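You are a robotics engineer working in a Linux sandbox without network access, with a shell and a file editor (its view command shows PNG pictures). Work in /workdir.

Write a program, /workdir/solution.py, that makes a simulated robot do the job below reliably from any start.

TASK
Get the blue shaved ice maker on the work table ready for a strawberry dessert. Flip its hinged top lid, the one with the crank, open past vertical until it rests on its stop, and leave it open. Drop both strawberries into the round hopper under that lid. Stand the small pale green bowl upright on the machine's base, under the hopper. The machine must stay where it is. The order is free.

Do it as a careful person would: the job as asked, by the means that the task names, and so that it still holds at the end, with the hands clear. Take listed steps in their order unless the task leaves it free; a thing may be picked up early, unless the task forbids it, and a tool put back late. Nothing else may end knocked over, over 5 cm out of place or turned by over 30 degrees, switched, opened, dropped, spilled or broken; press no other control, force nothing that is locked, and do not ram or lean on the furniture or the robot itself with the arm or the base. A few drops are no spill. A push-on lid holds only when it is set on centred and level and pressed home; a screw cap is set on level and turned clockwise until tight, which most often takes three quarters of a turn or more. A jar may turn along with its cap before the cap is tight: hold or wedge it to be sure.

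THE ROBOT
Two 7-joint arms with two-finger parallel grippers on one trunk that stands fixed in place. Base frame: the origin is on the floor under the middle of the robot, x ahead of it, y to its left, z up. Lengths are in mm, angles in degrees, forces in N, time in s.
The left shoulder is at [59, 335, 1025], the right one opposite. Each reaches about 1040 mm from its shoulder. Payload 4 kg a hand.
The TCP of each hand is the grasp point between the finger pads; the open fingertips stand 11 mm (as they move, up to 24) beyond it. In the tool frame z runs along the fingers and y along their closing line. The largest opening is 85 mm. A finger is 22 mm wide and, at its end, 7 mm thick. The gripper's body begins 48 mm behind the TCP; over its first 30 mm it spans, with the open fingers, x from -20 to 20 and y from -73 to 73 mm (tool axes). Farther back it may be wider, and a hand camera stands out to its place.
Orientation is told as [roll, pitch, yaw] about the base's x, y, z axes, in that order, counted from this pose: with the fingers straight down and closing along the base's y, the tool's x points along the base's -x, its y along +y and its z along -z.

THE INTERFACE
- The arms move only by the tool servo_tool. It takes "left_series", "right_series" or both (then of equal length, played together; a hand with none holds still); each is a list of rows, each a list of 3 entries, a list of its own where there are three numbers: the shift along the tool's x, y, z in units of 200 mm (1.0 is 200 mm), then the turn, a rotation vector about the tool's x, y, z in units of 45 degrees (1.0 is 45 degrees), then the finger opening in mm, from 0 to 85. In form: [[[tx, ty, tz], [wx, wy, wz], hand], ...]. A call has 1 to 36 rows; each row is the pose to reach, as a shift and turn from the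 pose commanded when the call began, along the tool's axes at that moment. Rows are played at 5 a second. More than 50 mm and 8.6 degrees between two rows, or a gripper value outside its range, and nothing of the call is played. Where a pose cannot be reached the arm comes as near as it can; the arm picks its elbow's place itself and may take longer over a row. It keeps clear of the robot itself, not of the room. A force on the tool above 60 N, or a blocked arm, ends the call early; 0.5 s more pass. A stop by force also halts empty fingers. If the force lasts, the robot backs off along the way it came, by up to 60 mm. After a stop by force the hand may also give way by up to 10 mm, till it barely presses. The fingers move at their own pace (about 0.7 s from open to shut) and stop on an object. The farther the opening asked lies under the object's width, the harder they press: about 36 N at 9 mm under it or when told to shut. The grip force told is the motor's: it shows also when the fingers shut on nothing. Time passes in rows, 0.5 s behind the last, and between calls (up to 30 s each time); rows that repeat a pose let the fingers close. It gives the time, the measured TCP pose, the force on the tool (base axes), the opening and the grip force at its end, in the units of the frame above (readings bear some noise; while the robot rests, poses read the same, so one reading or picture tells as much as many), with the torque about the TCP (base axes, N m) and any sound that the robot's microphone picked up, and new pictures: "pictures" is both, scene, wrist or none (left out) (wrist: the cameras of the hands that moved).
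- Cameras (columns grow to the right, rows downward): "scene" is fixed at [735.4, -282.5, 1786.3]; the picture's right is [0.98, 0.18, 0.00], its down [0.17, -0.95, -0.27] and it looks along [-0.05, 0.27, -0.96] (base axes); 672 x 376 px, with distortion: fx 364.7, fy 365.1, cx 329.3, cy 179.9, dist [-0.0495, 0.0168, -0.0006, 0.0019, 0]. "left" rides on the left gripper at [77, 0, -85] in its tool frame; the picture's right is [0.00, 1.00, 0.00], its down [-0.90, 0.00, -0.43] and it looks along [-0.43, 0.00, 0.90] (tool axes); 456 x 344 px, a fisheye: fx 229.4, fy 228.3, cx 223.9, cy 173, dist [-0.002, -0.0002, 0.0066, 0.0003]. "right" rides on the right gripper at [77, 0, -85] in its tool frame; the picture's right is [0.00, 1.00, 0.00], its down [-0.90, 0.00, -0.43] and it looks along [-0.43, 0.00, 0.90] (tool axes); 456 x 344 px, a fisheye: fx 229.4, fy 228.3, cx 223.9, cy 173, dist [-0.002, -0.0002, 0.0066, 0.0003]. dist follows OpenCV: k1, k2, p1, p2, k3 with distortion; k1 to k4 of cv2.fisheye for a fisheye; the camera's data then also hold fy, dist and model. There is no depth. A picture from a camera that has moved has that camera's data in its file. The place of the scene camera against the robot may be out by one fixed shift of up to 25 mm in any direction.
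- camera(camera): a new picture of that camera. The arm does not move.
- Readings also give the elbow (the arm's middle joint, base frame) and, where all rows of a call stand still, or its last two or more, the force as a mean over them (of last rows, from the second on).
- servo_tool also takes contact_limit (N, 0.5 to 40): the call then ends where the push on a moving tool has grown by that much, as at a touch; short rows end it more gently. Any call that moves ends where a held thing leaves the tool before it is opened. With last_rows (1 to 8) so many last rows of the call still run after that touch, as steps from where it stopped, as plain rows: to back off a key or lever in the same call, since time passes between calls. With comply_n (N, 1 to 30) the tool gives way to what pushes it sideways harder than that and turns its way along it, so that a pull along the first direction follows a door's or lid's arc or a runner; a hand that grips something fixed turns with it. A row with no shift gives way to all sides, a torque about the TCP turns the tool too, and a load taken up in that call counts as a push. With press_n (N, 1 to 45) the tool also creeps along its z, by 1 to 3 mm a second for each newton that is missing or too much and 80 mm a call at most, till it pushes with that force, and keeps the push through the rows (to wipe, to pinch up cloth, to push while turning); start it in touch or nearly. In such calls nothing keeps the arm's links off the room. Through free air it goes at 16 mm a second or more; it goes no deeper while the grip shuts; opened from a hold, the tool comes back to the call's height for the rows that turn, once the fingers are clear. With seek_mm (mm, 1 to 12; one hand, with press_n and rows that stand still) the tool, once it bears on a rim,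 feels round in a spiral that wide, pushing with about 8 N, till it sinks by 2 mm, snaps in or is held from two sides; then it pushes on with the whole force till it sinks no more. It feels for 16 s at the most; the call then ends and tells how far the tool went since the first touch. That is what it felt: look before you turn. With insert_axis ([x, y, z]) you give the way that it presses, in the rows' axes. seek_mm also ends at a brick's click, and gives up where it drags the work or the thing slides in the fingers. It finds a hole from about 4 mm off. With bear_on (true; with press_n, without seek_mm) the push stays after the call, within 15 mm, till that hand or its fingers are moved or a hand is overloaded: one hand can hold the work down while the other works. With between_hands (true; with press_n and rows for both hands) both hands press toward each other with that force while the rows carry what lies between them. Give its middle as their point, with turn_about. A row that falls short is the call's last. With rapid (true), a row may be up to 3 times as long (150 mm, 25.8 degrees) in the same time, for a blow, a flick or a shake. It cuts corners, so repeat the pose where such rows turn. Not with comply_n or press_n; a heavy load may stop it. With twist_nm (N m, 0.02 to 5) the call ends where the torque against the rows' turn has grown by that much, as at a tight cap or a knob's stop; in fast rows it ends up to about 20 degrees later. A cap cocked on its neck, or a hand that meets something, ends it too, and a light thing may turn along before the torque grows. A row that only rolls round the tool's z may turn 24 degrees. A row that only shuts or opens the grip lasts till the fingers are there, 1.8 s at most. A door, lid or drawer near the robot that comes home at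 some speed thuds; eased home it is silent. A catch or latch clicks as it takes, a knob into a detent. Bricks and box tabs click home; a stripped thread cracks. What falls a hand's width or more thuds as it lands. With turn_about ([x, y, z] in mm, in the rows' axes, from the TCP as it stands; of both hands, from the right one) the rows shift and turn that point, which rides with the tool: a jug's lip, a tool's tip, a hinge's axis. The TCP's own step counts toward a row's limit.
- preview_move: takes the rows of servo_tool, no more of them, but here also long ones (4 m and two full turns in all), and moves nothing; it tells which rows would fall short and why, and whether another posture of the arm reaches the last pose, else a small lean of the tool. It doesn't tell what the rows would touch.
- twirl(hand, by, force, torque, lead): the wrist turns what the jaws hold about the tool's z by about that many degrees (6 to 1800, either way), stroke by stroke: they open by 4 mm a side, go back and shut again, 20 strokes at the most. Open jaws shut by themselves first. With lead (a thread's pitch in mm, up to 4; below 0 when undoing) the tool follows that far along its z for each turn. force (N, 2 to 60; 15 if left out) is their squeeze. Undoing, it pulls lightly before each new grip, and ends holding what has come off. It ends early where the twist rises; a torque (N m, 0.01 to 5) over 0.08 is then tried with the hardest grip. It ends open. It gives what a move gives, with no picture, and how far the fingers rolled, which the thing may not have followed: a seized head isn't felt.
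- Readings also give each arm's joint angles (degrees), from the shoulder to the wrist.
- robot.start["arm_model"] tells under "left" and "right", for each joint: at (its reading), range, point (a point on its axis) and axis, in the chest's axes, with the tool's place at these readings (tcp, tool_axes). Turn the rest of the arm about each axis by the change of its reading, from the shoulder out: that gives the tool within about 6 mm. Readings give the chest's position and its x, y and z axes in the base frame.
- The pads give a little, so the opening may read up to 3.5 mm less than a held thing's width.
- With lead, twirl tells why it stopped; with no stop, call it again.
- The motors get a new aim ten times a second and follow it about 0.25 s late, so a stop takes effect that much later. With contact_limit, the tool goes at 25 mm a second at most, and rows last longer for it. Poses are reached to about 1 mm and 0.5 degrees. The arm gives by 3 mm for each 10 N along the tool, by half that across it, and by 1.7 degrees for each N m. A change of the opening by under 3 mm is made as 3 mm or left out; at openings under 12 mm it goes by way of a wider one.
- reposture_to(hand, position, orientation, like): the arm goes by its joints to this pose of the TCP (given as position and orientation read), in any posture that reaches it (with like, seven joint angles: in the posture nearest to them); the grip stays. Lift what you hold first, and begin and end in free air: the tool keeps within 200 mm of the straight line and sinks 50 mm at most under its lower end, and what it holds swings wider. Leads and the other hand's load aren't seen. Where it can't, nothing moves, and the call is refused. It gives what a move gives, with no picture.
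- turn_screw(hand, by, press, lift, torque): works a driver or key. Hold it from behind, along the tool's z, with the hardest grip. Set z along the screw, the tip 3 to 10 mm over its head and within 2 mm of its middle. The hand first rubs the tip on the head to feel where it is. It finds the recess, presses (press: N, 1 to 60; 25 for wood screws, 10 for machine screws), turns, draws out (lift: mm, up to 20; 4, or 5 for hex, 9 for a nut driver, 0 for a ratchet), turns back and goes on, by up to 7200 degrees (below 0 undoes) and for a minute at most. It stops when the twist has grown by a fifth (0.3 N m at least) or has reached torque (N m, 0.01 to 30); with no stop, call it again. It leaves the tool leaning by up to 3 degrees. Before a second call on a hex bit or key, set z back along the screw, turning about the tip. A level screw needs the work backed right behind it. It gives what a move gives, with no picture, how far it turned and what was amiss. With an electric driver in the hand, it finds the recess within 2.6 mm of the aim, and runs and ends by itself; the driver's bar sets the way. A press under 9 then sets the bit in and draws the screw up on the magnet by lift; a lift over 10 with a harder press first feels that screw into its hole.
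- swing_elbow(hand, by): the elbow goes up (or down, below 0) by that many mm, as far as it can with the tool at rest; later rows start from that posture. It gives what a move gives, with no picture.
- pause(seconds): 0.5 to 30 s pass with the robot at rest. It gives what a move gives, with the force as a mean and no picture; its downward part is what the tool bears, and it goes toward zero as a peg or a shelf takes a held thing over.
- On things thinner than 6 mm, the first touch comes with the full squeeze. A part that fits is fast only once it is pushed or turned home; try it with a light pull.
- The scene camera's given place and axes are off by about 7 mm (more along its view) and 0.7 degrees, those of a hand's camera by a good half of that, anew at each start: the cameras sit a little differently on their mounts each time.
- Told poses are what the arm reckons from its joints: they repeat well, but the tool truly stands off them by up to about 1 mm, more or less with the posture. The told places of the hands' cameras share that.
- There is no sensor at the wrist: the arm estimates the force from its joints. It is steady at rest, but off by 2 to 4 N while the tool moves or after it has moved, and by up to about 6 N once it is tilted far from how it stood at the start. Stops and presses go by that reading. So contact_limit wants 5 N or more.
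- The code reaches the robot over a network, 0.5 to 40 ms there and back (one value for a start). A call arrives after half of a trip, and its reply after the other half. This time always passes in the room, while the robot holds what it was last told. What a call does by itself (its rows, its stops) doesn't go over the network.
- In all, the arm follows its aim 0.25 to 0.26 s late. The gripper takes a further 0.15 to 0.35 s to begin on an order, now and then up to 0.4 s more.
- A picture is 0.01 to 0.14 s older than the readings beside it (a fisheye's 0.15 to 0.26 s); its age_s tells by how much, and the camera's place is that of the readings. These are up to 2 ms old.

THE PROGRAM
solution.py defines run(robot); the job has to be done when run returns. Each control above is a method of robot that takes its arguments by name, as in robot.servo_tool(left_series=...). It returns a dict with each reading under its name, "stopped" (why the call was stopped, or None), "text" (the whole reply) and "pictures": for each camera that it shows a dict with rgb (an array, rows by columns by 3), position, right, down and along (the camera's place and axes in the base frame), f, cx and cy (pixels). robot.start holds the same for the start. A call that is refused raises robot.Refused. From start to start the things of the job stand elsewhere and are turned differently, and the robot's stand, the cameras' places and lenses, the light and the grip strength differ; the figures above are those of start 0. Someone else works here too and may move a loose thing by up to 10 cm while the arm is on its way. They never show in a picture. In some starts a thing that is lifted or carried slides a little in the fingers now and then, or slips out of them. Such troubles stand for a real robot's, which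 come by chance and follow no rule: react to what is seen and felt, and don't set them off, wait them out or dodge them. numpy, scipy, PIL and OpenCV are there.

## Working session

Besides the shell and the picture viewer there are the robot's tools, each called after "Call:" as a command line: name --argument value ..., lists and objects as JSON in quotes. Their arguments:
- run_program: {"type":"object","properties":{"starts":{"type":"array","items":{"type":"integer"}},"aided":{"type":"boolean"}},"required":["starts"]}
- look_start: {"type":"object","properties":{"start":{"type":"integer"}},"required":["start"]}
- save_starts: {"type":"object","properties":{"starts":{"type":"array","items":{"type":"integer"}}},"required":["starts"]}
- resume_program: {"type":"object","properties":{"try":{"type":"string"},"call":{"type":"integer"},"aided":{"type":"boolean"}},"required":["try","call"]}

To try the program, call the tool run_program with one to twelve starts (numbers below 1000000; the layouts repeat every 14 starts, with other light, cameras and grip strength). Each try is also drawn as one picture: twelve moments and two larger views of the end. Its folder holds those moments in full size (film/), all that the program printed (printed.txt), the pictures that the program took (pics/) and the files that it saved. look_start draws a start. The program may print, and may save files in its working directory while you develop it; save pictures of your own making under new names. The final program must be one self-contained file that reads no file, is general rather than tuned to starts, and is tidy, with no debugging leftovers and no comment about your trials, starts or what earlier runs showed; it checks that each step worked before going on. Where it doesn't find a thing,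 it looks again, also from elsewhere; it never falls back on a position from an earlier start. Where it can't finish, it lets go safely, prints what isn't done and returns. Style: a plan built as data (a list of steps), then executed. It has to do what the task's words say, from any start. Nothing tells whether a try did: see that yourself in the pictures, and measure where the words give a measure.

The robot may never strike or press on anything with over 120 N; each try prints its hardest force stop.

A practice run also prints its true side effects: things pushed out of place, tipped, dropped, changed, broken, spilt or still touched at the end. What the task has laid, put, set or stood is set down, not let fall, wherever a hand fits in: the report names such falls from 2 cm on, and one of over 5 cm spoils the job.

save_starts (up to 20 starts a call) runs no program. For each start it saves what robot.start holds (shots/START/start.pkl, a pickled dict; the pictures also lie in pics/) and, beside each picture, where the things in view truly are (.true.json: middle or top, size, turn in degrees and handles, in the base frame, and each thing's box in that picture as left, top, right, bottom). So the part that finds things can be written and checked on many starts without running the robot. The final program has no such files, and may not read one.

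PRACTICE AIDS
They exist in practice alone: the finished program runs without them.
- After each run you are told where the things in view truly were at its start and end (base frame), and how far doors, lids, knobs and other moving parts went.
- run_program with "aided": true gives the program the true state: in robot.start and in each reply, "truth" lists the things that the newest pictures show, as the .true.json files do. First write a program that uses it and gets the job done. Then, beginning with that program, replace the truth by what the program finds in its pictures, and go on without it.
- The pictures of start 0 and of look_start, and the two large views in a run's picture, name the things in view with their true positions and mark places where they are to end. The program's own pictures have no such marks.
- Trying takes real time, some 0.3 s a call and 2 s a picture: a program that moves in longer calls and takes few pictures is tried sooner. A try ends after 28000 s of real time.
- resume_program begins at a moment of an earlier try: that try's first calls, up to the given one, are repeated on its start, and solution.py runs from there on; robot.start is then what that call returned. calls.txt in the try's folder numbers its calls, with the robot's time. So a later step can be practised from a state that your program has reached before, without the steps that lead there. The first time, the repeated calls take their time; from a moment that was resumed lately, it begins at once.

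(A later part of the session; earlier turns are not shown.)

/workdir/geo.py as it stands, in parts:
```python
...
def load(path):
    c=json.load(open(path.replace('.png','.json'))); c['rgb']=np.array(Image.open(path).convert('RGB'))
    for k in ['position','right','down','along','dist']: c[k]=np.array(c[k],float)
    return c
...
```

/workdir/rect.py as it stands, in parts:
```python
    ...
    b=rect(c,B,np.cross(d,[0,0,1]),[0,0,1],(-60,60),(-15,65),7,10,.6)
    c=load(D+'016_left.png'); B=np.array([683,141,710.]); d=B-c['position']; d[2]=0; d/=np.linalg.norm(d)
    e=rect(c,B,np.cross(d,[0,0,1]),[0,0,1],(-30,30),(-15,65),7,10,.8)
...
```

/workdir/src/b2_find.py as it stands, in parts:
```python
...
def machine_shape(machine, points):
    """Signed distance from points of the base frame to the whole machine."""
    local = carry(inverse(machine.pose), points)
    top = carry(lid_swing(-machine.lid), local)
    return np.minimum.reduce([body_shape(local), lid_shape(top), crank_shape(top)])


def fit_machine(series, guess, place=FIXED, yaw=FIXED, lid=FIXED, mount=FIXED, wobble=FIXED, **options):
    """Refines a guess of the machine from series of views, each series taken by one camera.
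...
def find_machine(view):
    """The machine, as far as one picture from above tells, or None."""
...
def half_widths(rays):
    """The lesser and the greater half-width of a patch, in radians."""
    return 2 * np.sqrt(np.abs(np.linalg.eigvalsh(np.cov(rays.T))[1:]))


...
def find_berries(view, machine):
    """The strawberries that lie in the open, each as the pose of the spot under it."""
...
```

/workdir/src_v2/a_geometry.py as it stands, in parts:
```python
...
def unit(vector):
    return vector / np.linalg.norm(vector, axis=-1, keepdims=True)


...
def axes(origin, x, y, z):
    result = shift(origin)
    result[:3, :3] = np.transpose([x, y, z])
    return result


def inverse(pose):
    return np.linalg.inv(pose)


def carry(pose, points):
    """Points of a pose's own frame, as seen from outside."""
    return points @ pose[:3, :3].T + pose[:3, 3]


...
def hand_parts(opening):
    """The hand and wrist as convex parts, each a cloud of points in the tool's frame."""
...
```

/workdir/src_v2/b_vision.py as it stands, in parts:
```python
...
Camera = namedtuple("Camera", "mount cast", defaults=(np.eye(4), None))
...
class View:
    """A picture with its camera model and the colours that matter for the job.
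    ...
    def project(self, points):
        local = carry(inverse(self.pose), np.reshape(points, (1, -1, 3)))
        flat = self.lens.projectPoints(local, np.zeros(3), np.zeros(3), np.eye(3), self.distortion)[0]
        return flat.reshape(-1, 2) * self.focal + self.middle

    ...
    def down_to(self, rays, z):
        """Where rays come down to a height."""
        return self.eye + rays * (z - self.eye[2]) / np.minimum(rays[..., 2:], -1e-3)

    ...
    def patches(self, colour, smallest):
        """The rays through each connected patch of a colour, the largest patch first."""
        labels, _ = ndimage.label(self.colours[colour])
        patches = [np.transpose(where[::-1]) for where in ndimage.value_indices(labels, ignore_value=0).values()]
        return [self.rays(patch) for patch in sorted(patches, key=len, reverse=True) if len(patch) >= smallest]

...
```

```bash
cd /workdir; sed -n 420,800p solution.py
```

```text
        return [part @ shift(offset) @ view.pose @ mounts[camera] @ inverse(view.pose)
                for (view, camera), offset in zip(views, wobbles) for part in parts]

    outlines = [outline for view, _ in views for outline in (
        view.outline("blue", body_shape, guess.pose, (0, 0, 105), 170, covered_by=("white", "green")),
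        view.outline("white", lid_shape, guess.pose @ lid_swing(guess.lid), (0, -8, 210), 80))]
    fit = fit_outlines(outlines, frames, np.concatenate(spreads), **options)
    return (*unpack(fit.values)[:2], fit)


def find_machine(view):
    """The machine, as far as one picture from above tells, or None."""
    def refine(guesses):
        fits = [fit_machine([[view]], guess, place=40, yaw=25, wobble=8, slack=SEARCHING) for guess in guesses]
        return sorted(fits, key=lambda result: -result[2].support)

    for rays in view.patches("blue", 400)[:2]:
        middle, _ = cv2.minEnclosingCircle(view.down_to(rays, TABLE_Z + 80)[:, :2].astype(np.float32))
        rough = refine(Machine(shift(*middle, TABLE_Z) @ turn(Z, yaw), 0.0) for yaw in range(0, 360, 30))
        machine, _, fit = refine(result[0] for result in rough[:4])[0]
        if fit.support > 100 and fit.share > 0.4:
            return machine
    return None


def measure_lid(view, machine):
    """The machine with its lid as a picture from above shows it, or None."""
    fits = [fit_machine([[view]], machine._replace(lid=angle), place=2, yaw=0.5, lid=15, wobble=1)
            for angle in np.linspace(0, LID_STOP, 6)]
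    machine, _, fit = max(fits, key=lambda result: result[2].support)
    return machine if fit.support > 60 else None


def half_widths(rays):
    """The lesser and the greater half-width of a patch, in radians."""
    return 2 * np.sqrt(np.abs(np.linalg.eigvalsh(np.cov(rays.T))[1:]))


def resting_level(view, ray, machine, height, levels):
    """The level of the machine, or else the table, that bears a thing seen along a ray at a height above it."""
    for level in levels:
        if abs(machine_shape(machine, view.down_to(ray, TABLE_Z + level + height) - height * Z)) < 2:
            return TABLE_Z + level
    return TABLE_Z


def find_berries(view, machine):
    """The strawberries that lie in the open, each as the pose of the spot under it."""
    found = []
    for rays in view.patches("red", 20):
        ray = unit(rays.mean(axis=0))
        level = resting_level(view, ray, machine, BERRY_RADIUS, (DECK_TOP, BASE_TOP))
        middle = view.down_to(ray, level + BERRY_RADIUS)
        narrow, wide = half_widths(rays) * np.linalg.norm(middle - view.eye)
        in_sight = machine_shape(machine, np.linspace(view.eye, middle, 150)).min() > 3
        if narrow > max(9, 0.65 * wide) and wide < 20 and in_sight:
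            found.append(shift(middle - BERRY_RADIUS * Z))
    return found


def find_in_hopper(view, machine):
    """The middles of the berry-sized discs that it takes to cover the red in the hopper, in the machine's frame."""
    x, y = np.mgrid[-44:45:2, -44:45:2].reshape(2, -1)
    floor = np.c_[x, y, np.full(len(x), HOPPER_FLOOR + BERRY_RADIUS)][np.hypot(x, y) < HOPPER_RADIUS]
    red = floor[view.sample(view.colours["red"], carry(machine.pose, floor))]
    per_berry = len(floor) * (BERRY_RADIUS / HOPPER_RADIUS) ** 2
    found = []
    while len(red):
        apart = np.linalg.norm(red[:, None] - red, axis=2)
        cover = (apart < BERRY_RADIUS).sum(axis=1)
        if cover.max() < 0.3 * per_berry:
            break
        found.append(red[cover.argmax()])
        red = red[apart[cover.argmax()] > BERRY_RADIUS + 5]
    return found


def fit_bowl(view, guess, pivot, place, height, tilt):
    """Refines a guess of the bowl by its rim, given how far off a point of it and its tilt may be.

    Returns the bowl's pose and how many edge points support it, or 0 if the colours speak against it.
    """
    def unpack(values):
        return guess @ shift(pivot) @ displace(values[:3], (*values[3:], 0)) @ shift(-pivot)

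    def share(colour, share_of_radius):
        points = carry(bowl, ring(share_of_radius * BOWL_RADIUS, BOWL_HEIGHT, 72))
        shown = view.sample(view.free, points)
        return view.sample(view.colours[colour], points)[shown].sum() / max(shown.sum(), 24)

    outline = view.outline("green", rim_shape, guess, (0, 0, BOWL_HEIGHT), 75, covered_by=("glare",))
    fit = fit_outlines([outline], lambda values: [inverse(unpack(values))], (place, place, height, tilt, tilt),
                       slack=(45, *SEARCHING, 2, 2))
    bowl = unpack(fit.values)
    filled = all(share("green", inner) + share("glare", inner) > 0.65 for inner in (0.5, 0.88))
    return bowl, fit.support if filled and share("green", 0.88) > 0.3 > share("green", 1.12) else 0


def find_bowls(view, machine):
    """The poses of the green things that have the bowl's rim, upright or else leaning."""
    found, rim = [], BOWL_HEIGHT * Z
    for rays in view.patches("green", 200):
        ray = unit(rays.mean(axis=0))
        level = resting_level(view, ray, machine, BOWL_HEIGHT, (BASE_TOP,))
        middle = view.down_to(ray, level + BOWL_HEIGHT)
        narrow, wide = half_widths(rays) * np.linalg.norm(middle - view.eye)
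        if ray[2] < -0.35 and narrow > 14 and 32 < wide < 62:
            upright, support = fit_bowl(view, shift(middle - rim), rim, 20, FIXED, FIXED)
            leaning, rival = fit_bowl(view, shift(view.down_to(ray, TABLE_Z + BOWL_HEIGHT + 6) - rim), rim, 20, 3, 12)
            if max(support, rival) > 45:
                found.append(upright if support > 0.65 * rival else leaning)
    return found


# ---------------------------------------------------------------- arms

FINGERS_DOWN = np.diag([-1.0, 1.0, -1.0])
WRIST_LENGTH = 309.5
LONGEST_REACH = 724.0
BRISK, STEADY, GENTLE = (40, 7.5), (18, 4.5), (5, 2.5)
HOMES = [np.array([0.0, 18.0, 0.0, 118.0, 0.0, bend, 0.0]) for bend in (35.0, -40.0)]
DETOURS = list(itertools.product((0, -70, -160), (0, -80, 80), (0, 70, 200, 330)))
MARGIN = 15


class Chain:
    """The kinematics of one arm."""

    def __init__(self, start, side):
        model = start["arm_model"][side]
        chest = axes(start["chest position"], *start["chest axes"])
        self.zero = np.array(model["at"])
        self.limits = np.array(model["range"])
        self.points = carry(chest, np.array(model["point"]))
        self.axes = unit(np.array(model["axis"]) @ chest[:3, :3].T)
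        self.tool = chest @ axes(model["tcp"], *model["tool_axes"])
        self.shoulder = self.points[1]

    def forward(self, joints):
        """The tool's pose, and a point and the axis of each joint."""
        pose, points, directions = np.eye(4), [], []
        for point, axis, angle in zip(self.points, self.axes, joints - self.zero):
            points.append(carry(pose, point))
            directions.append(pose[:3, :3] @ axis)
            pose = pose @ turn(axis, angle, about=point)
        return pose @ self.tool, np.array(points), np.array(directions)

    def reaches(self, pose):
        wrist = carry(pose, -WRIST_LENGTH * Z)
        return 290 < np.linalg.norm(wrist - self.shoulder) < LONGEST_REACH

    def follow(self, joints, goals):
        """The joints after a glide through the goals, or None if it strains the arm or drops its elbow."""
        for goal in trace(self.forward(joints)[0], goals, 20, 5):
            before = joints
            for _ in range(3):
                pose, points, directions = self.forward(joints)
                error = np.r_[(goal[:3, 3] - pose[:3, 3]) / 300,
                              Rotation.from_matrix(goal[:3, :3] @ pose[:3, :3].T).as_rotvec()]
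                jacobian = np.r_[np.cross(directions, pose[:3, 3] - points).T / 300, directions.T]
                step = jacobian.T @ np.linalg.solve(jacobian @ jacobian.T + 2e-4 * np.eye(6), error)
                joints = joints + np.degrees(step)
            if (np.abs(error).max() > 0.01 or np.abs(joints - before).max() > 25
                    or beyond(joints, *self.limits.T).max() > -8 or abs(joints[2]) > 65
                    or points[3, 2] < TABLE_Z + 280):
                return None
        return joints


class Arm:
    """One arm: its readings, its moves and the planning of them among known obstacles."""

    def __init__(self, robot, side, world):
        self.robot, self.side, self.world = robot, side, world
        self.chain = Chain(robot.start, side)
        self.camera = Camera()
        self.opening = 85.0
        self.load = np.empty((0, 3))
        self.read(robot.start)
        self.aim = self.pose

    def read(self, reply):
        self.pose = shift(reply[f"{self.side}_position"])
        spin = Rotation.from_euler("xyz", reply[f"{self.side}_orientation"], degrees=True)
        self.pose[:3, :3] = spin.as_matrix() @ FINGERS_DOWN
        self.joints = np.array(reply[f"{self.side}_joint angles"])
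        self.gap = reply[f"{self.side}_finger_gap"]
        self.squeeze = reply[f"{self.side}_grip_force"]

    def play(self, poses, openings, touch=None):
        """Sends poses as rows. Returns why the arm stopped early, or None."""
        options = {} if touch is None else {"contact_limit": touch}
        for first in range(0, len(poses), 36):
            rows = []
            for pose, opening in zip(poses[first:first + 36], openings[first:]):
                offset, spin = difference(self.aim, pose)
                rows.append([(offset / 200).tolist(), (spin / 45).tolist(), float(opening)])
            reply = self.robot.servo_tool(**{f"{self.side}_series": rows}, **options)
            self.read(reply)
            self.aim, self.opening = poses[first + len(rows) - 1], rows[-1][2]
            if reply["stopped"] or distance(self.aim, self.pose) > 6:
                self.aim = self.pose
                return reply["stopped"] or "it fell short"
        offset, spin = difference(self.aim, self.pose)
        self.aim = self.aim @ displace(offset / 2, spin / 2)
        return None

    def feel(self, *goals, pace=GENTLE, touch=None):
        """Glides straight through the goals. Returns why the arm stopped early, or None."""
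        poses = trace(self.aim, goals, *pace) + [goals[-1]]
        return self.play(poses, [self.opening] * len(poses), touch)

    def glide(self, *goals, pace=BRISK, touch=None):
        stop = self.feel(*goals, pace=pace, touch=touch)
        if stop:
            raise Trouble(f"the {self.side} arm stopped: {stop}")

    def grip(self, opening, rows=1):
        """Moves the fingers to an opening over so many rows and lets them arrive."""
        openings = list(np.linspace(self.opening, opening, rows + 1)[1:]) + [opening] * 5
        self.play([self.aim] * len(openings), openings)

    def pinch(self, openings, force):
        """Tries one opening after another, each from well outside, until the grip has a force and keeps it."""
        for opening in openings:
            self.play([self.aim] * 7, [max(self.opening, opening + 5)] * 2 + [opening] * 5)
            if self.squeeze >= force:
                self.read(self.robot.pause(seconds=1))
                if self.squeeze >= 0.6 * force:
                    return

    def look(self):
        self.read(self.robot.pause(seconds=0.5))
        picture = self.robot.camera(camera=self.side)["pictures"][self.side]
        return View(picture, self.camera, [carry(self.pose, part) for part in hand_parts(self.gap)])

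    def room_at(self, pose):
        """How far the hand would be from the nearest obstacle. What it holds may come a little nearer."""
        hand, load = carry(pose, hand_points(self.opening)), carry(pose, self.load)
        return min(self.world.room(hand), self.world.room(load) + 10)

    def clear_ways(self, start, goal, detours):
        """Ways to a goal with a detour at either end, the shortest first. Near a tight end the margin narrows."""
        ends = [(end, self.room_at(end) - 1) for end in (start, goal)]

        def is_clear(a, b):
            return all(self.room_at(pose) >= min(MARGIN, *(room + 0.08 * distance(pose, end) for end, room in ends))
                       for pose in trace(a, [b], 12, 5))

        @cache
        def leaves(end, detour):
            via = shift(detour) @ ends[end][0]
            return (not any(detour) or self.chain.reaches(via)) and is_clear(ends[end][0], via)

        def length(pair):
            out, back = np.array(pair)
            return sum(map(np.linalg.norm, (out, back, goal[:3, 3] + back - start[:3, 3] - out)))

        for out, back in sorted(itertools.product(detours, detours), key=length):
            way = [shift(out) @ start, shift(back) @ goal, goal]
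            if leaves(0, out) and leaves(1, back) and is_clear(*way[:2]):
                yield way

    def route(self, start, joints, goal, then, detours):
        """A clear way to a goal after which the arm can still do the glide 'then', or None."""
        ways = itertools.islice(self.clear_ways(start, goal, detours), 4)
        return next((way for way in ways if self.chain.follow(joints, [*way, *then]) is not None), None)

    def travel(self, goal, then=(), detours=DETOURS):
        """Goes to a goal, an empty hand by way of a home posture if need be. Returns False if there is no way."""
        if not all(map(self.chain.reaches, [goal, *then])):
            return False
        way = self.route(self.aim, self.joints, goal, then, detours)
        for home in HOMES:
            if way is None and not len(self.load):
                way = self.route(self.chain.forward(home)[0], home, goal, then, detours)
                if way is not None:
                    self.go_home()
                    self.take_posture(home)
        if way is not None:
            self.glide(*way, pace=STEADY if len(self.load) else BRISK)
        return way is not None

    def take_posture(self, joints):
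        if np.abs(self.joints - joints).max() < 3:
            return
        pose = self.chain.forward(joints)[0]
        orientation = Rotation.from_matrix(pose[:3, :3] @ FINGERS_DOWN).as_euler("xyz", degrees=True)
        reply = self.robot.reposture_to(hand=self.side, position=pose[:3, 3].tolist(),
                                        orientation=orientation.tolist(), like=joints.tolist())
        self.read(reply)
        self.aim = self.pose
        if reply["stopped"]:
            raise Trouble(f"the {self.side} arm stopped: {reply['stopped']}")

    def go_home(self):
        """Draws the wrist back to where the hand can swing freely, and takes the first home posture."""
        station = self.chain.forward(HOMES[0])[1][5]
        wrist = carry(self.aim, -WRIST_LENGTH * Z)
        if np.linalg.norm(station - wrist) > 20 and self.world.room(wrist[None]) < WRIST_LENGTH + 110:
            way = next(self.clear_ways(self.aim, shift(station - wrist) @ self.aim, DETOURS), None)
            if way is None:
                raise Trouble(f"the {self.side} hand has no clear way back")
            self.feel(*way, pace=BRISK)
        self.take_posture(HOMES[0])


# ---------------------------------------------------------------- the loose things

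def berry_grasps():
    """Tool poses in a strawberry's frame, the steepest first, with the fingertips just above the table."""
    attitudes = itertools.product(range(10, 56, 5), range(-60, 61, 15))
    for tilt, heading in sorted(attitudes, key=lambda attitude: attitude[0] + 0.3 * abs(attitude[1])):
        inset = (BERRY_WAIST - 2.5) / (np.cos(np.radians(tilt)) + np.sin(np.radians(tilt)))
        yield shift(0, 0, BERRY_WAIST) @ pointing(heading, tilt) @ shift(11 - inset, 0, inset - fingertip(26))


def rim_grasp(lean):
    """A pinch on the bowl's wall at its -y side, with the hand leaning back along the rim."""
    wall = shift(0, 2 - BOWL_RADIUS, BOWL_HEIGHT) @ turn(X, BOWL_FLARE)
    corner = carry(pointing(0, lean), np.array([-11, 0, fingertip(3)]))
    return wall @ shift(-0.9 * corner[0], 0, -19 - corner[2]) @ pointing(0, lean)


def bowl_grasps():
    for lean, heading in itertools.product((35, 45, 55), (15, 0, -15, 30, -30, -45, -60)):
        yield turn(Z, heading) @ rim_grasp(lean)


Kind = namedtuple("Kind", "name colour find shape hull grasps opening closing firmness widths lift")
Thing = namedtuple("Thing", "kind pose")

# A strawberry is light and bruises easily, so the fingers feel for it in small steps and barely press.
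BERRY = Kind("strawberry", "red", find_berries, berry_shape,
             np.r_[ring(BERRY_RADIUS, BERRY_RADIUS, 8), ring(5, 0, 4)], berry_grasps,
             opening=50, closing=np.arange(29.5, 20, -0.35), firmness=0.95, widths=(18, 33), lift=25)
BOWL = Kind("bowl", "green", find_bowls, bowl_shape,
            np.r_[ring(BOWL_RADIUS, BOWL_HEIGHT), ring(BOWL_FOOT, 0, 12)], bowl_grasps,
            opening=30, closing=(0,), firmness=10, widths=(2, 14), lift=16)


class World:
    """What has been seen on the table."""

    def __init__(self):
        self.machine = None
        self.obstacles = []
        self.in_hopper = []

    def room(self, points):
        """The least distance from any of the points to the table or a thing on it."""
        gaps = [points[:, 2] - TABLE_Z]
        gaps += [thing.kind.shape(carry(inverse(thing.pose), points)) for thing in self.obstacles]
        if self.machine is not None:
            gaps.append(machine_shape(self.machine, points))
        return np.min(gaps, initial=np.inf)

    def sight(self, view, kind, near):
        """The pose of the thing of a kind that is nearest to a pose, or None. All else counts as an obstacle."""
        things = [Thing(each, pose) for each in (BERRY, BOWL) for pose in each.find(view, self.machine)]
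        target = min((thing for thing in things if thing.kind is kind),
                     key=lambda thing: distance(thing.pose, near), default=None)
        self.obstacles = [thing for thing in self.obstacles if not view.shows(thing.pose[:3, 3])]
        self.obstacles += [thing for thing in things if thing is not target]
        return None if target is None else target.pose


# ---------------------------------------------------------------- the steps

# Camera stations as (eye, target, up). Lookouts are in the base frame, the others lie about the machine.
LOOKOUTS = {side: [((620, sign * y, TABLE_Z + 400), (800, sign * y, TABLE_Z), Z) for y in (200, 450, 0)]
            for side, sign in (("left", 1), ("right", -1))}
SURVEY = {
    "left": [((-120, 60, 420), (0, 0, 130), Z), ((-200, 10, 330), (0, 0, 120), Z - Y),
             ((-130, 180, 340), (0, 0, 120), Z + X + Y)],
    "right": [((-70, -30, 440), (0, 0, 140), X), ((-130, -170, 350), (0, 0, 120), Z + X),
              ((-220, -70, 310), (0, 0, 130), 0.3 * Z - Y)],
}
OVER_HOPPER = [((-35, -5, 460), (x, y, 140), X) for x in (30, 80, 130, 180) for y in (0, -50, 50)]
BEFORE_BASE = [((x, -200, z), (10, -15, 40), X + 0.3 * Z) for x, z in ((-50, 180), (-100, 180), (-140, 160))]
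```

```bash
cd /workdir; sed -n 800,1140p solution.py
```

```text
STAND_OFFS = (170, 70, 0)
GRASP_MARGINS = (8, 4)
LOW_DETOURS = [(0, 0, 0), (0, -70, 0), (-70, 0, 0), (0, -140, 0)]
TOUCH = 7
LID_CAGE = 24
DROP_SPOTS = [np.array([x, y, HOPPER_TOP + 15]) for x, y in ((12, -8), (-14, -8), (8, 10))]
BOWL_PLACE = (0, -20, BASE_TOP)
BOWL_ENTRY = 9


class Job:
    """The actions that make up the job, and the checks that tell whether they worked."""

    def __init__(self, robot):
        self.robot, self.world = robot, World()
        self.arms = [Arm(robot, side, self.world) for side in ("left", "right")]
        self.scene_camera = Camera()
        self.calibrated = False
        self.picked_at = None
        self.top_inspected = False

    def use(self, arm):
        """Makes an arm the working one, with the other out of its way."""
        if arm is not self.arm:
            self.arm.go_home()
            self.arm = arm
        return arm

    def nearest_arm(self, pose):
        return min(self.arms, key=lambda arm: np.linalg.norm(arm.chain.shoulder - pose[:3, 3]))

    def front_arm(self):
        return self.nearest_arm(self.world.machine.pose @ shift(0, -200, 0))

    def scene(self):
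        return View(self.robot.camera(camera="scene")["pictures"]["scene"], self.scene_camera)

    def views_from(self, arm, stations, frame):
        """Pictures from those of the stations that an arm can get to, taken as they are asked for."""
        for station in stations:
            if self.use(arm).travel(frame @ camera_pose(*station)):
                yield arm.look()

    def search(self, arms, attempt):
        """Pictures of the table from one place after another; every other attempt begins with the hands."""
        if attempt % 2 == 0:
            yield self.scene()
        for arm in arms:
            yield from self.views_from(arm, LOOKOUTS[arm.side], np.eye(4))
            if self.calibrated:
                yield from self.views_from(arm, SURVEY[arm.side], shift(self.world.machine.pose[:3, 3]))
        self.arm.go_home()
        yield self.scene()

    # -- the machine

    def survey(self, attempt):
        """Finds the machine and measures it with each hand, which also calibrates the cameras."""
        for arm in self.arms:
            arm.go_home()
            arm.camera = Camera()
        self.world.machine = next(filter(None, map(find_machine, self.search(self.arms, attempt))), None)
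        if self.world.machine is None:
            raise Trouble("the machine is nowhere to be seen")
        series = []
        for arm in self.arms:
            views = []
            for view in self.views_from(arm, SURVEY[arm.side], shift(self.world.machine.pose[:3, 3])):
                if not series and not views:
                    self.world.machine = find_machine(view) or self.world.machine
                views.append(view)
            if len(views) < 2:
                raise Trouble(f"the {arm.side} hand cannot get around the machine")
            series.append(views)
            machine, mounts, fit = fit_machine(series, self.world.machine, 15, 3, mount=HAND_MOUNT, wobble=0.7)
            if fit.share < 0.45:
                raise Trouble("the hands' pictures do not agree on the machine")
            self.world.machine = machine
        for arm, views, mount in zip(self.arms, series, mounts):
            arm.camera = Camera(mount, np.median([view.cast for view in views], axis=0))
        self.align_scene_camera()
        self.calibrated = True

    def machine_is_known(self):
        return self.calibrated

    def align_scene_camera(self):
        """Corrects the fixed camera so that it sees the machine where the hands do."""
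        view = self.scene()
        _, (mount,), fit = fit_machine([[view]], self.world.machine, mount=SCENE_MOUNT, slack=SEARCHING)
        if fit.support > 100:
            self.scene_camera = Camera(mount, view.cast)

    def inspect_top(self):
        """Measures the lid and sees what lies in the hopper, unless nothing was done since the last look."""
        if self.top_inspected:
            return
        self.arm.grip(85)
        for arm in sorted(self.arms, key=lambda arm: arm is not self.arm):
            for view in self.views_from(arm, OVER_HOPPER, shift(self.world.machine.pose[:3, 3])):
                machine = measure_lid(view, self.world.machine)
                if machine is not None:
                    self.world.machine = self.world.machine._replace(lid=min(machine.lid, LID_STOP))
                    self.world.in_hopper = find_in_hopper(view, machine)
                    self.top_inspected = True
                    return
        raise Trouble("the top of the machine cannot be made out")

    # -- the lid

    def open_lid(self, attempt):
        """Slides the half-open fingers over and under the tab, and follows the lid's arc up to its stop."""
        machine, arm = self.world.machine, self.use(self.front_arm())
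        cage = shift(-10, -63, TAB_UNDERSIDE + TAB_THICKNESS / 2) @ pointing(0, 90) @ turn(Z, 90)
        lifting = shift(0, 0, (LID_CAGE - TAB_THICKNESS) / 2) @ cage
        start = machine.pose @ lid_swing(machine.lid) @ cage
        end = LID_STOP + 2 + min(attempt, 2) / 2
        arc = [machine.pose @ lid_swing(angle) @ lifting for angle in np.linspace(machine.lid, end, 33)]
        arm.grip(LID_CAGE)
        if not arm.travel(start @ shift(0, 0, -90), [start] + arc):
            raise Trouble("the lid's tab is out of reach")
        arm.glide(start, touch=TOUCH)
        arm.glide(*arc, pace=STEADY)
        self.world.machine = machine._replace(lid=LID_STOP)
        arm.glide(machine.pose @ lid_swing(LID_STOP) @ cage, pace=GENTLE)
        arm.glide(arm.aim @ shift(0, 0, -90))

    def lid_is_open(self):
        self.inspect_top()
        return self.world.machine.lid > LID_STOP - 2.5

    # -- picking up

    def hover_over(self, kind, thing, arms):
        """Takes an open hand to the start of a clear approach to a thing. Returns the grasp in the thing's frame."""
        hand = hand_points(kind.opening)
        for margin, arm, grasp in itertools.product(GRASP_MARGINS, arms, kind.grasps()):
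            tool = thing @ grasp
            way = [tool @ shift(0, 0, -back) for back in np.linspace(STAND_OFFS[0], 0, 6)]
            swept = np.concatenate([carry(pose, hand) for pose in (*way, shift(0, 0, kind.lift) @ tool)])
            if arm.chain.reaches(tool) and self.world.room(swept + 6 * Z) > margin:
                self.use(arm).grip(kind.opening)
                if arm.travel(way[0], [tool]):
                    return grasp
        raise Trouble(f"the {kind.name} is out of reach")

    def reach_around(self, kind, thing, arms):
        """Nears a thing in stages with a look at each, and begins anew wherever it turns out to lie elsewhere."""
        for _ in range(6):
            grasp = self.hover_over(kind, thing, arms)
            hover = self.arm.aim
            for stand_off in STAND_OFFS:
                self.arm.glide(thing @ grasp @ shift(0, 0, -stand_off), touch=TOUCH)
                seen = self.world.sight(self.arm.look(), kind, thing)
                if seen is None or distance(seen, thing) > 5:
                    break
                if stand_off == 0:
                    return thing, grasp
                thing = seen
            self.arm.glide(hover)
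            thing = self.world.sight(self.arm.look(), kind, thing) if seen is None else seen
            if thing is None:
                raise Trouble(f"the {kind.name} is no longer there")
        raise Trouble(f"the {kind.name} does not stay in one place")

    def pick_up(self, kind, arms, attempt):
        """Finds a thing, grips it no harder than it needs and lifts it. Returns the grasp in the thing's frame."""
        self.world.obstacles = []
        sightings = (self.world.sight(view, kind, self.world.machine.pose) for view in self.search(arms, attempt))
        thing = next((pose for pose in sightings if pose is not None), None)
        if thing is None:
            raise Trouble(f"no {kind.name} is to be seen")
        thing, grasp = self.reach_around(kind, thing, arms)
        arm = self.arm
        arm.pinch(kind.closing, kind.firmness)
        arm.load = carry(inverse(grasp), kind.hull)
        self.picked_at = Thing(kind, shift(0, 0, kind.lift) @ arm.aim)
        self.check_hold()
        arm.glide(self.picked_at.pose, pace=GENTLE)
        self.check_hold()
        return grasp

    def is_holding(self):
        """Whether the fingers stand as wide as the thing, and either feel it or are seen to have it."""
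        arm, kind = self.arm, self.picked_at.kind
        if not kind.widths[0] < arm.gap < kind.widths[1]:
            return False
        if arm.squeeze > 0.7 * kind.firmness:
            return True
        view = arm.look()
        return view.sample(view.colours[kind.colour], carry(arm.pose, arm.load.mean(axis=0, keepdims=True)))[0]

    def check_hold(self):
        if not self.is_holding():
            raise Trouble(f"the {self.picked_at.kind.name} is not in the fingers")

    def release(self, opening):
        self.arm.grip(opening, rows=6)
        self.arm.load, self.picked_at = np.empty((0, 3)), None

    def let_go(self):
        """Sets what the hand holds down where it came from, and draws the hand back."""
        arm = self.arm
        if self.picked_at is not None:
            if self.is_holding():
                arm.travel(self.picked_at.pose)
                height = carry(arm.aim, arm.load)[:, 2].min() - TABLE_Z
                arm.feel(shift(0, 0, -height) @ arm.aim, touch=5)
            self.release(self.picked_at.kind.opening)
        if self.world.room(carry(arm.aim, hand_points(arm.opening))) < 60:
            arm.feel(arm.aim @ shift(0, 0, -80), pace=STEADY)
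        arm.go_home()

    # -- the strawberries

    def drop_berry(self, attempt):
        """Takes a strawberry from the table and lets it go just over the hopper's mouth, beside what lies there."""
        grasp = self.pick_up(BERRY, sorted(self.arms, key=lambda arm: arm is self.front_arm()), attempt)
        arm, held = self.arm, carry(inverse(grasp), BERRY_WAIST * Z)
        spots = sorted(DROP_SPOTS, key=lambda spot: -sum(np.linalg.norm(spot - each) for each in self.world.in_hopper))
        for spot, tilt, heading in itertools.product(spots, (60, 50, 70), (0, -15, 15, -30, 30)):
            tool = shift(carry(self.world.machine.pose, spot)) @ pointing(heading, tilt) @ shift(-held)
            above = shift(-40, 0, 30) @ tool
            if self.world.room(carry(tool, hand_points(38))) > 4 and arm.travel(above, [tool]):
                arm.glide(tool, pace=GENTLE)
                self.check_hold()
                self.release(38)
                arm.glide(above)
                return
        raise Trouble("there is no way to the hopper")

    def hopper_holds(self, count):
        self.inspect_top()
        return len(self.world.in_hopper) >= count

    # -- the bowl

    def bring_to_front(self, grasp):
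        """Carries the bowl before the machine, tipped no more than the hand needs to pass under the deck.

        Returns the tool's pose that will set it on the base.
        """
        arm, machine = self.arm, self.world.machine.pose
        shut, opened = hand_points(arm.gap), hand_points(BOWL.opening)
        for tilt, heading in itertools.product(range(0, 22, 2), (15, 0, -15, 30, -30)):
            tool = machine @ shift(BOWL_PLACE) @ turn(Z, heading) @ turn(X, tilt, about=-BOWL_FOOT * Y) @ grasp
            entry = shift(0, 0, BOWL_ENTRY) @ tool
            swept = [carry(entry, shut)] + [carry(tool @ shift(0, 0, -back), opened) for back in (0, 25, 50)]
            if (self.world.room(np.concatenate(swept)) > 5
                    and arm.travel(shift(-130 * machine[:3, 1]) @ entry, [entry, tool], LOW_DETOURS)):
                return tool
        raise Trouble("there is no way under the deck")

    def place_bowl(self, attempt):
        """Carries the bowl low over the table, slides it in from the front and lowers it until it touches."""
        grasp = self.pick_up(BOWL, [self.front_arm()], attempt)
        # The bowl is round, so its frame may be turned until the fingers are on its -y side.
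        grasp = turn(Z, -90 - np.degrees(np.arctan2(grasp[1, 1], grasp[0, 1]))) @ grasp
        arm = self.arm
        too_far = (arm.aim @ inverse(grasp))[0, 3] - self.world.machine.pose[0, 3]
        if too_far > 0:
            arm.travel(shift(-too_far, 0, 0) @ arm.aim, detours=[(0, 0, 0)])
        tool = self.bring_to_front(grasp)

        bowl, support = fit_bowl(arm.look(), arm.pose @ inverse(grasp), grasp[:3, 3], 4, 4, 8)
        self.check_hold()
        if support > 30:
            tool = self.bring_to_front(inverse(bowl) @ arm.pose)
        arm.glide(shift(0, 0, BOWL_ENTRY) @ tool, touch=TOUCH)
        self.check_hold()
        arm.feel(shift(0, 0, -6) @ tool, pace=(1.5, 1), touch=5)
        self.release(BOWL.opening)
        arm.glide(arm.aim @ shift(0, 0, -70), pace=GENTLE)

    def bowl_is_placed(self):
        """Whether the bowl is seen upright on the base, with its middle under the hopper."""
        machine = self.world.machine
        for view in self.views_from(self.front_arm(), BEFORE_BASE, machine.pose):
            for bowl in find_bowls(view, machine):
                x, y, z = carry(inverse(machine.pose), bowl[:3, 3])
                return np.hypot(x, y) < 32 and abs(z - BASE_TOP) < 4 and bowl[2, 2] > np.cos(np.radians(6))
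        return False


# ---------------------------------------------------------------- the plan

Step = namedtuple("Step", "aim action check attempts needs")

LOCATE = Step("locate the machine", Job.survey, Job.machine_is_known, attempts=3, needs=())
OPEN = Step("open the lid onto its stop", Job.open_lid, Job.lid_is_open, attempts=3, needs=(LOCATE,))
PLAN = [
    LOCATE,
    OPEN,
    Step("drop one strawberry into the hopper", Job.drop_berry, partial(Job.hopper_holds, count=1),
         attempts=5, needs=(LOCATE, OPEN)),
    Step("drop the other strawberry into the hopper", Job.drop_berry, partial(Job.hopper_holds, count=2),
         attempts=5, needs=(LOCATE, OPEN)),
    Step("stand the bowl on the base under the hopper", Job.place_bowl, Job.bowl_is_placed,
         attempts=5, needs=(LOCATE,)),
]


def guarded(job, aim, call, *arguments):
    """The result of a call. After trouble it is None, and the hand has let go and drawn back."""
    try:
        return call(job, *arguments)
    except (Trouble, job.robot.Refused) as trouble:
        print(f"Trouble while trying to {aim}: {trouble}")
        if call is not Job.let_go:
            guarded(job, "let go", Job.let_go)
        return None


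def perform(job, step):
    """Repeats a step until its check passes or its attempts are used up."""
    for attempt in range(step.attempts):
        job.top_inspected = False
        guarded(job, step.aim, step.action, attempt)
        if guarded(job, step.aim, step.check):
            return True
    return False


def run(robot):
    job = Job(robot)
    done = []
    for step in PLAN:
        if all(need in done for need in step.needs) and perform(job, step):
            done.append(step)

    # Someone else works here too, so whatever was done is looked over once more and mended if need be.
    job.top_inspected = False
    done = [step for step in done if guarded(job, step.aim, step.check) or perform(job, step)]
    guarded(job, "let go", Job.let_go)
    missing = [step.aim for step in PLAN if step not in done]
    print("Not done: " + "; ".join(missing) if missing else "The machine is ready.")
```

```bash
cd /workdir; python -c "
from PIL import Image, ImageDraw
names=['092_scene','095_left','102_right','105_right','113_right','118_left','122_left','127_left','131_left','134_left','154_left','166_left']
W,H=456,344
im=Image.new('RGB',(W*4,H*3))
for k,n in enumerate(names):
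    p=Image.open(f'runs/028_start400/pics/{n}.png').convert('RGB'); p.thumbnail((W,H))
    im.paste(p,(W*(k%4),H*(k//4))); ImageDraw.Draw(im).text((W*(k%4)+4,H*(k//4)+4),n,fill=(255,255,0))
im.save('m400.png')
"
```

```text
(no output)
```

View /workdir/m400.png

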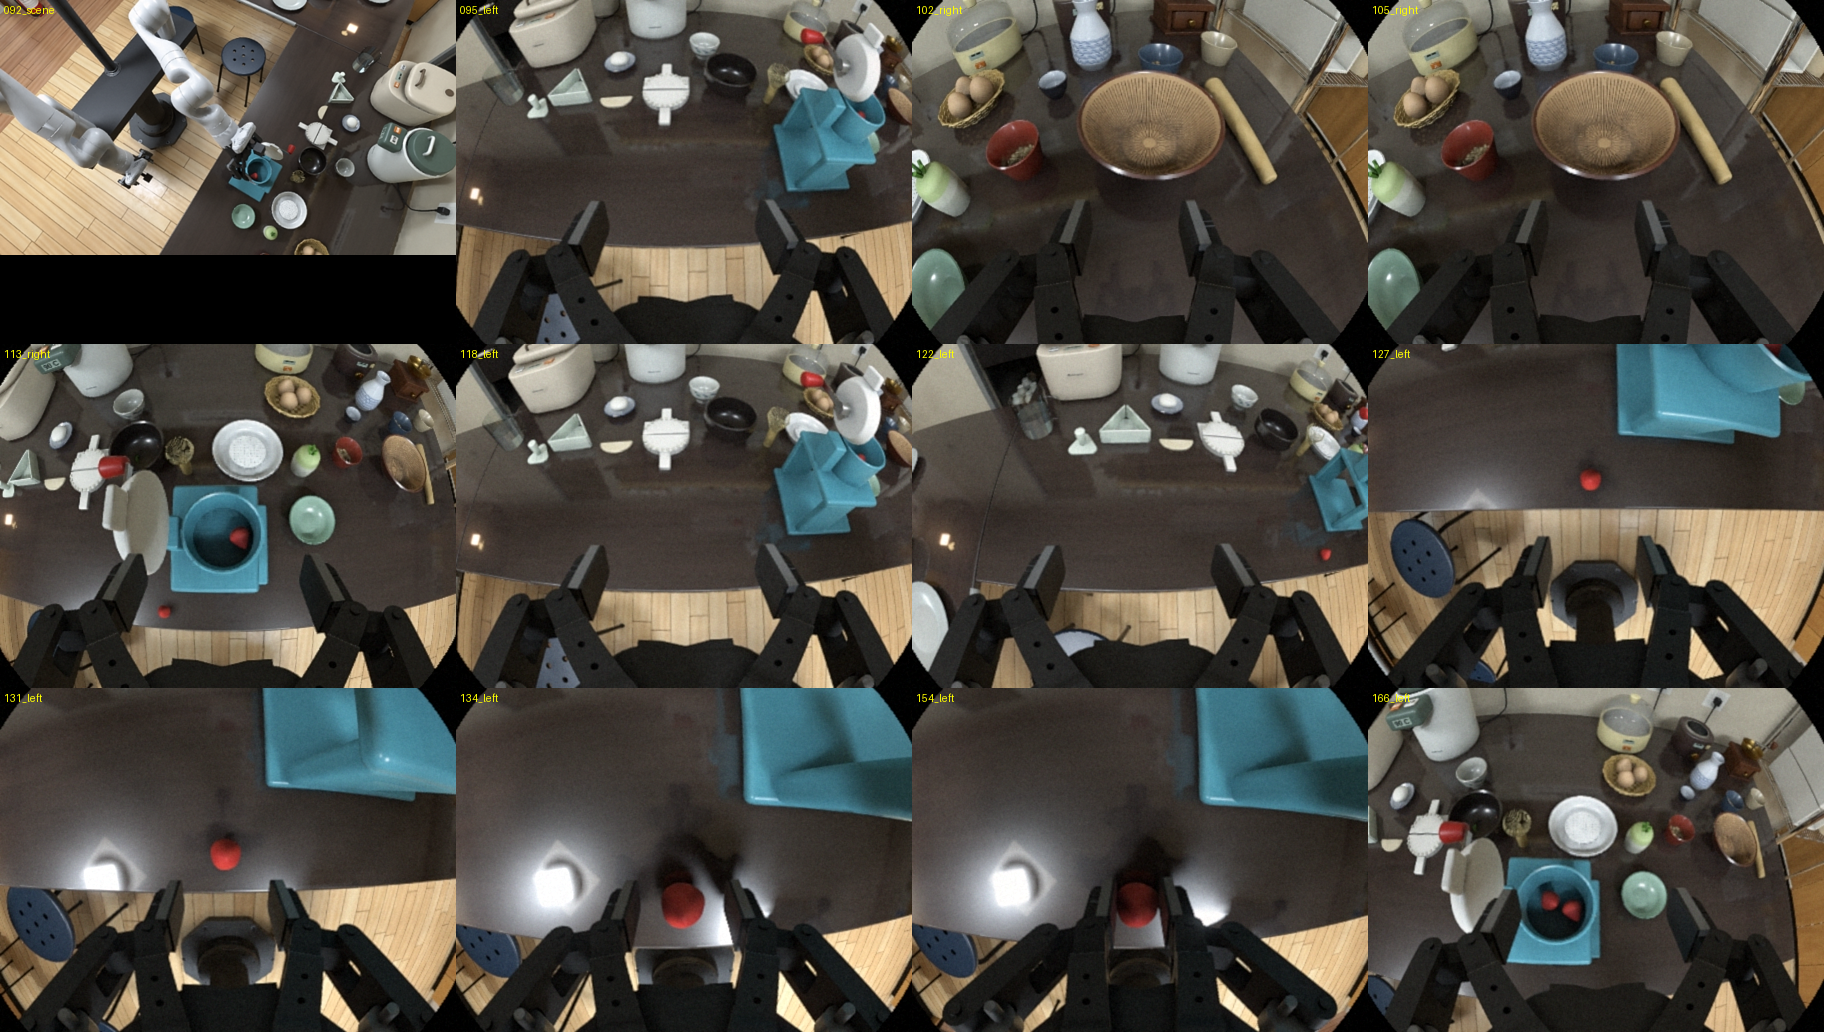

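```bash
cd /workdir; ls; cat runs/028_start400/pics/095_left.json; cat build.py
```

```text
__pycache__
aug.py
aug2.py
augshow.py
build.py
colstat.py
deck.py
dev.py
ex1.py
ex2.py
fitbowl.py
fitdims.py
geo.py
grips.py
kin.py
lib0.py
lidchk.py
lidlight.py
lidshow.py
m400.png
masks.py
mc.py
mc1.txt
mc2.txt
mock.py
mont.py
mounts.pkl
mounts.py
none2.txt
none3.txt
pics
pot.py
pot2.py
rect.py
ref.npy
ref.py
ref2.py
regress.py
runs
scn.py
search.py
shots
solution.py
src
src_v1
src_v2
start0
t.py
t203.py
tab.py
tb.py
why.py
wire.py
wob.py
{"position": [618.5, 199.1, 1110.1], "right": [0.006, -1.0, 0.001], "down": [-0.9116, -0.0058, -0.4109], "along": [0.4109, 0.0014, -0.9117], "f": 229.4, "cx": 223.9, "cy": 173.0, "fy": 228.3, "dist": [-0.002, -0.0002, 0.0066, 0.0003], "model": "fisheye", "age_s": 0.175}import sys,re,ast
parts=['a_geometry','b_vision','b2_find','c_arm','d_job']
s='\n\n\n'.join(open(f'src/{p}.py').read().strip('\n') for p in parts)+'\n'
if 'final' in sys.argv:
    s=''.join(l for l in s.splitlines(True) if not l.lstrip().startswith('LOG('))
    assert 'LOG' not in s
else:
    s+='\n\nnp.set_printoptions(precision=1,suppress=True,linewidth=200)\ndef LOG(*a):\n    with open("log.txt","a") as f: print(*a,file=f)\n'
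    for extra in sys.argv[1:]: s+=open(extra).read()
ast.parse(s); open('solution.py','w').write(s); print(len(s.splitlines()),'lines; longest',max(map(len,s.splitlines())))
```

```bash
cd /workdir; cat > why400.py <<'E'
import json,numpy as np,solution as S
from PIL import Image
np.set_printoptions(precision=1,suppress=True,linewidth=200)
d='runs/028_start400/pics/'
def pic(n):
    p=json.load(open(d+n+'.json')); p['rgb']=np.array(Image.open(d+n+'.png').convert('RGB')); return p
def hand(p,gap=85):
    pose=S.axes(*(p[k] for k in ("position","right","down","along")))@S.inverse(S.CAMERA_ON_TOOL)
    return [S.carry(pose,part) for part in S.hand_parts(gap)]
def V(n,cam=S.Camera()):
    p=pic(n); return S.View(p,cam,hand(p) if 'scene' not in n else ())
m=S.find_machine(V('005_scene'))
L=[V(n) for n in('009_left','012_left','016_left')]; R=[V(n) for n in('022_right','026_right','030_right')]
m=S.find_machine(L[0])
m,mo,fit=S.fit_machine([L],m,15,3,mount=S.HAND_MOUNT,wobble=.7)
m,mo,fit=S.fit_machine([L,R],m,15,3,mount=S.HAND_MOUNT,wobble=.7)
print(m.pose,fit.share)
m=m._replace(lid=95.)
cam=S.Camera(mo[0],np.median([v.cast for v in L],axis=0))
for n in('095_left','118_left','122_left'):
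    v=V(n,cam)
    for rays in v.patches('red',20):
        ray=S.unit(rays.mean(0)); mid=v.down_to(ray,723)
        print(n,len(rays),v.project(mid),mid,S.half_widths(rays)*np.linalg.norm(mid-v.eye),S.machine_shape(m,np.linspace(v.eye,mid,150)).min())
    print([b[:3,3] for b in S.find_berries(v,m)])
E
python why400.py
```

```text
[[  1.   -0.    0.  830.9]
 [  0.    1.    0.  -99.6]
 [  0.    0.    1.  710. ]
 [  0.    0.    0.    1. ]] 0.6683969465648855
095_left 292 [[355.7  36.8]] [1357.4 -302.7  723. ] [30.9 50. ] -9.368337238720068
095_left 23 [[436.  110.8]] [1023.  -526.7  723. ] [ 9.4 10.8] 17.174106249920328
[array([1023. , -526.7,  710. ])]
118_left 292 [[355.7  35.8]] [1358.1 -304.4  723. ] [30.9 50.3] -9.00147792494431
[]
122_left 128 [[413.1 209.6]] [695.4  18.8 723. ] [14.9 16.1] 67.03285552723165
122_left 94 [[451.3  68. ]] [1376.  -715.1  723. ] [25.3 36.6] -2.0165238768042286
[array([695.4,  18.8, 710. ])]
```

```bash
cd /workdir; cmp solution.py runs/028_start402/solution.py && echo same; python -c "
s=[70006,70007,140020,140021,280001,350003,420005,560008,630010,700012,840013,910000]
print([x%14 for x in s])"
```

```text
same
[6, 7, 6, 7, 1, 3, 5, 8, 10, 12, 13, 0]
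```

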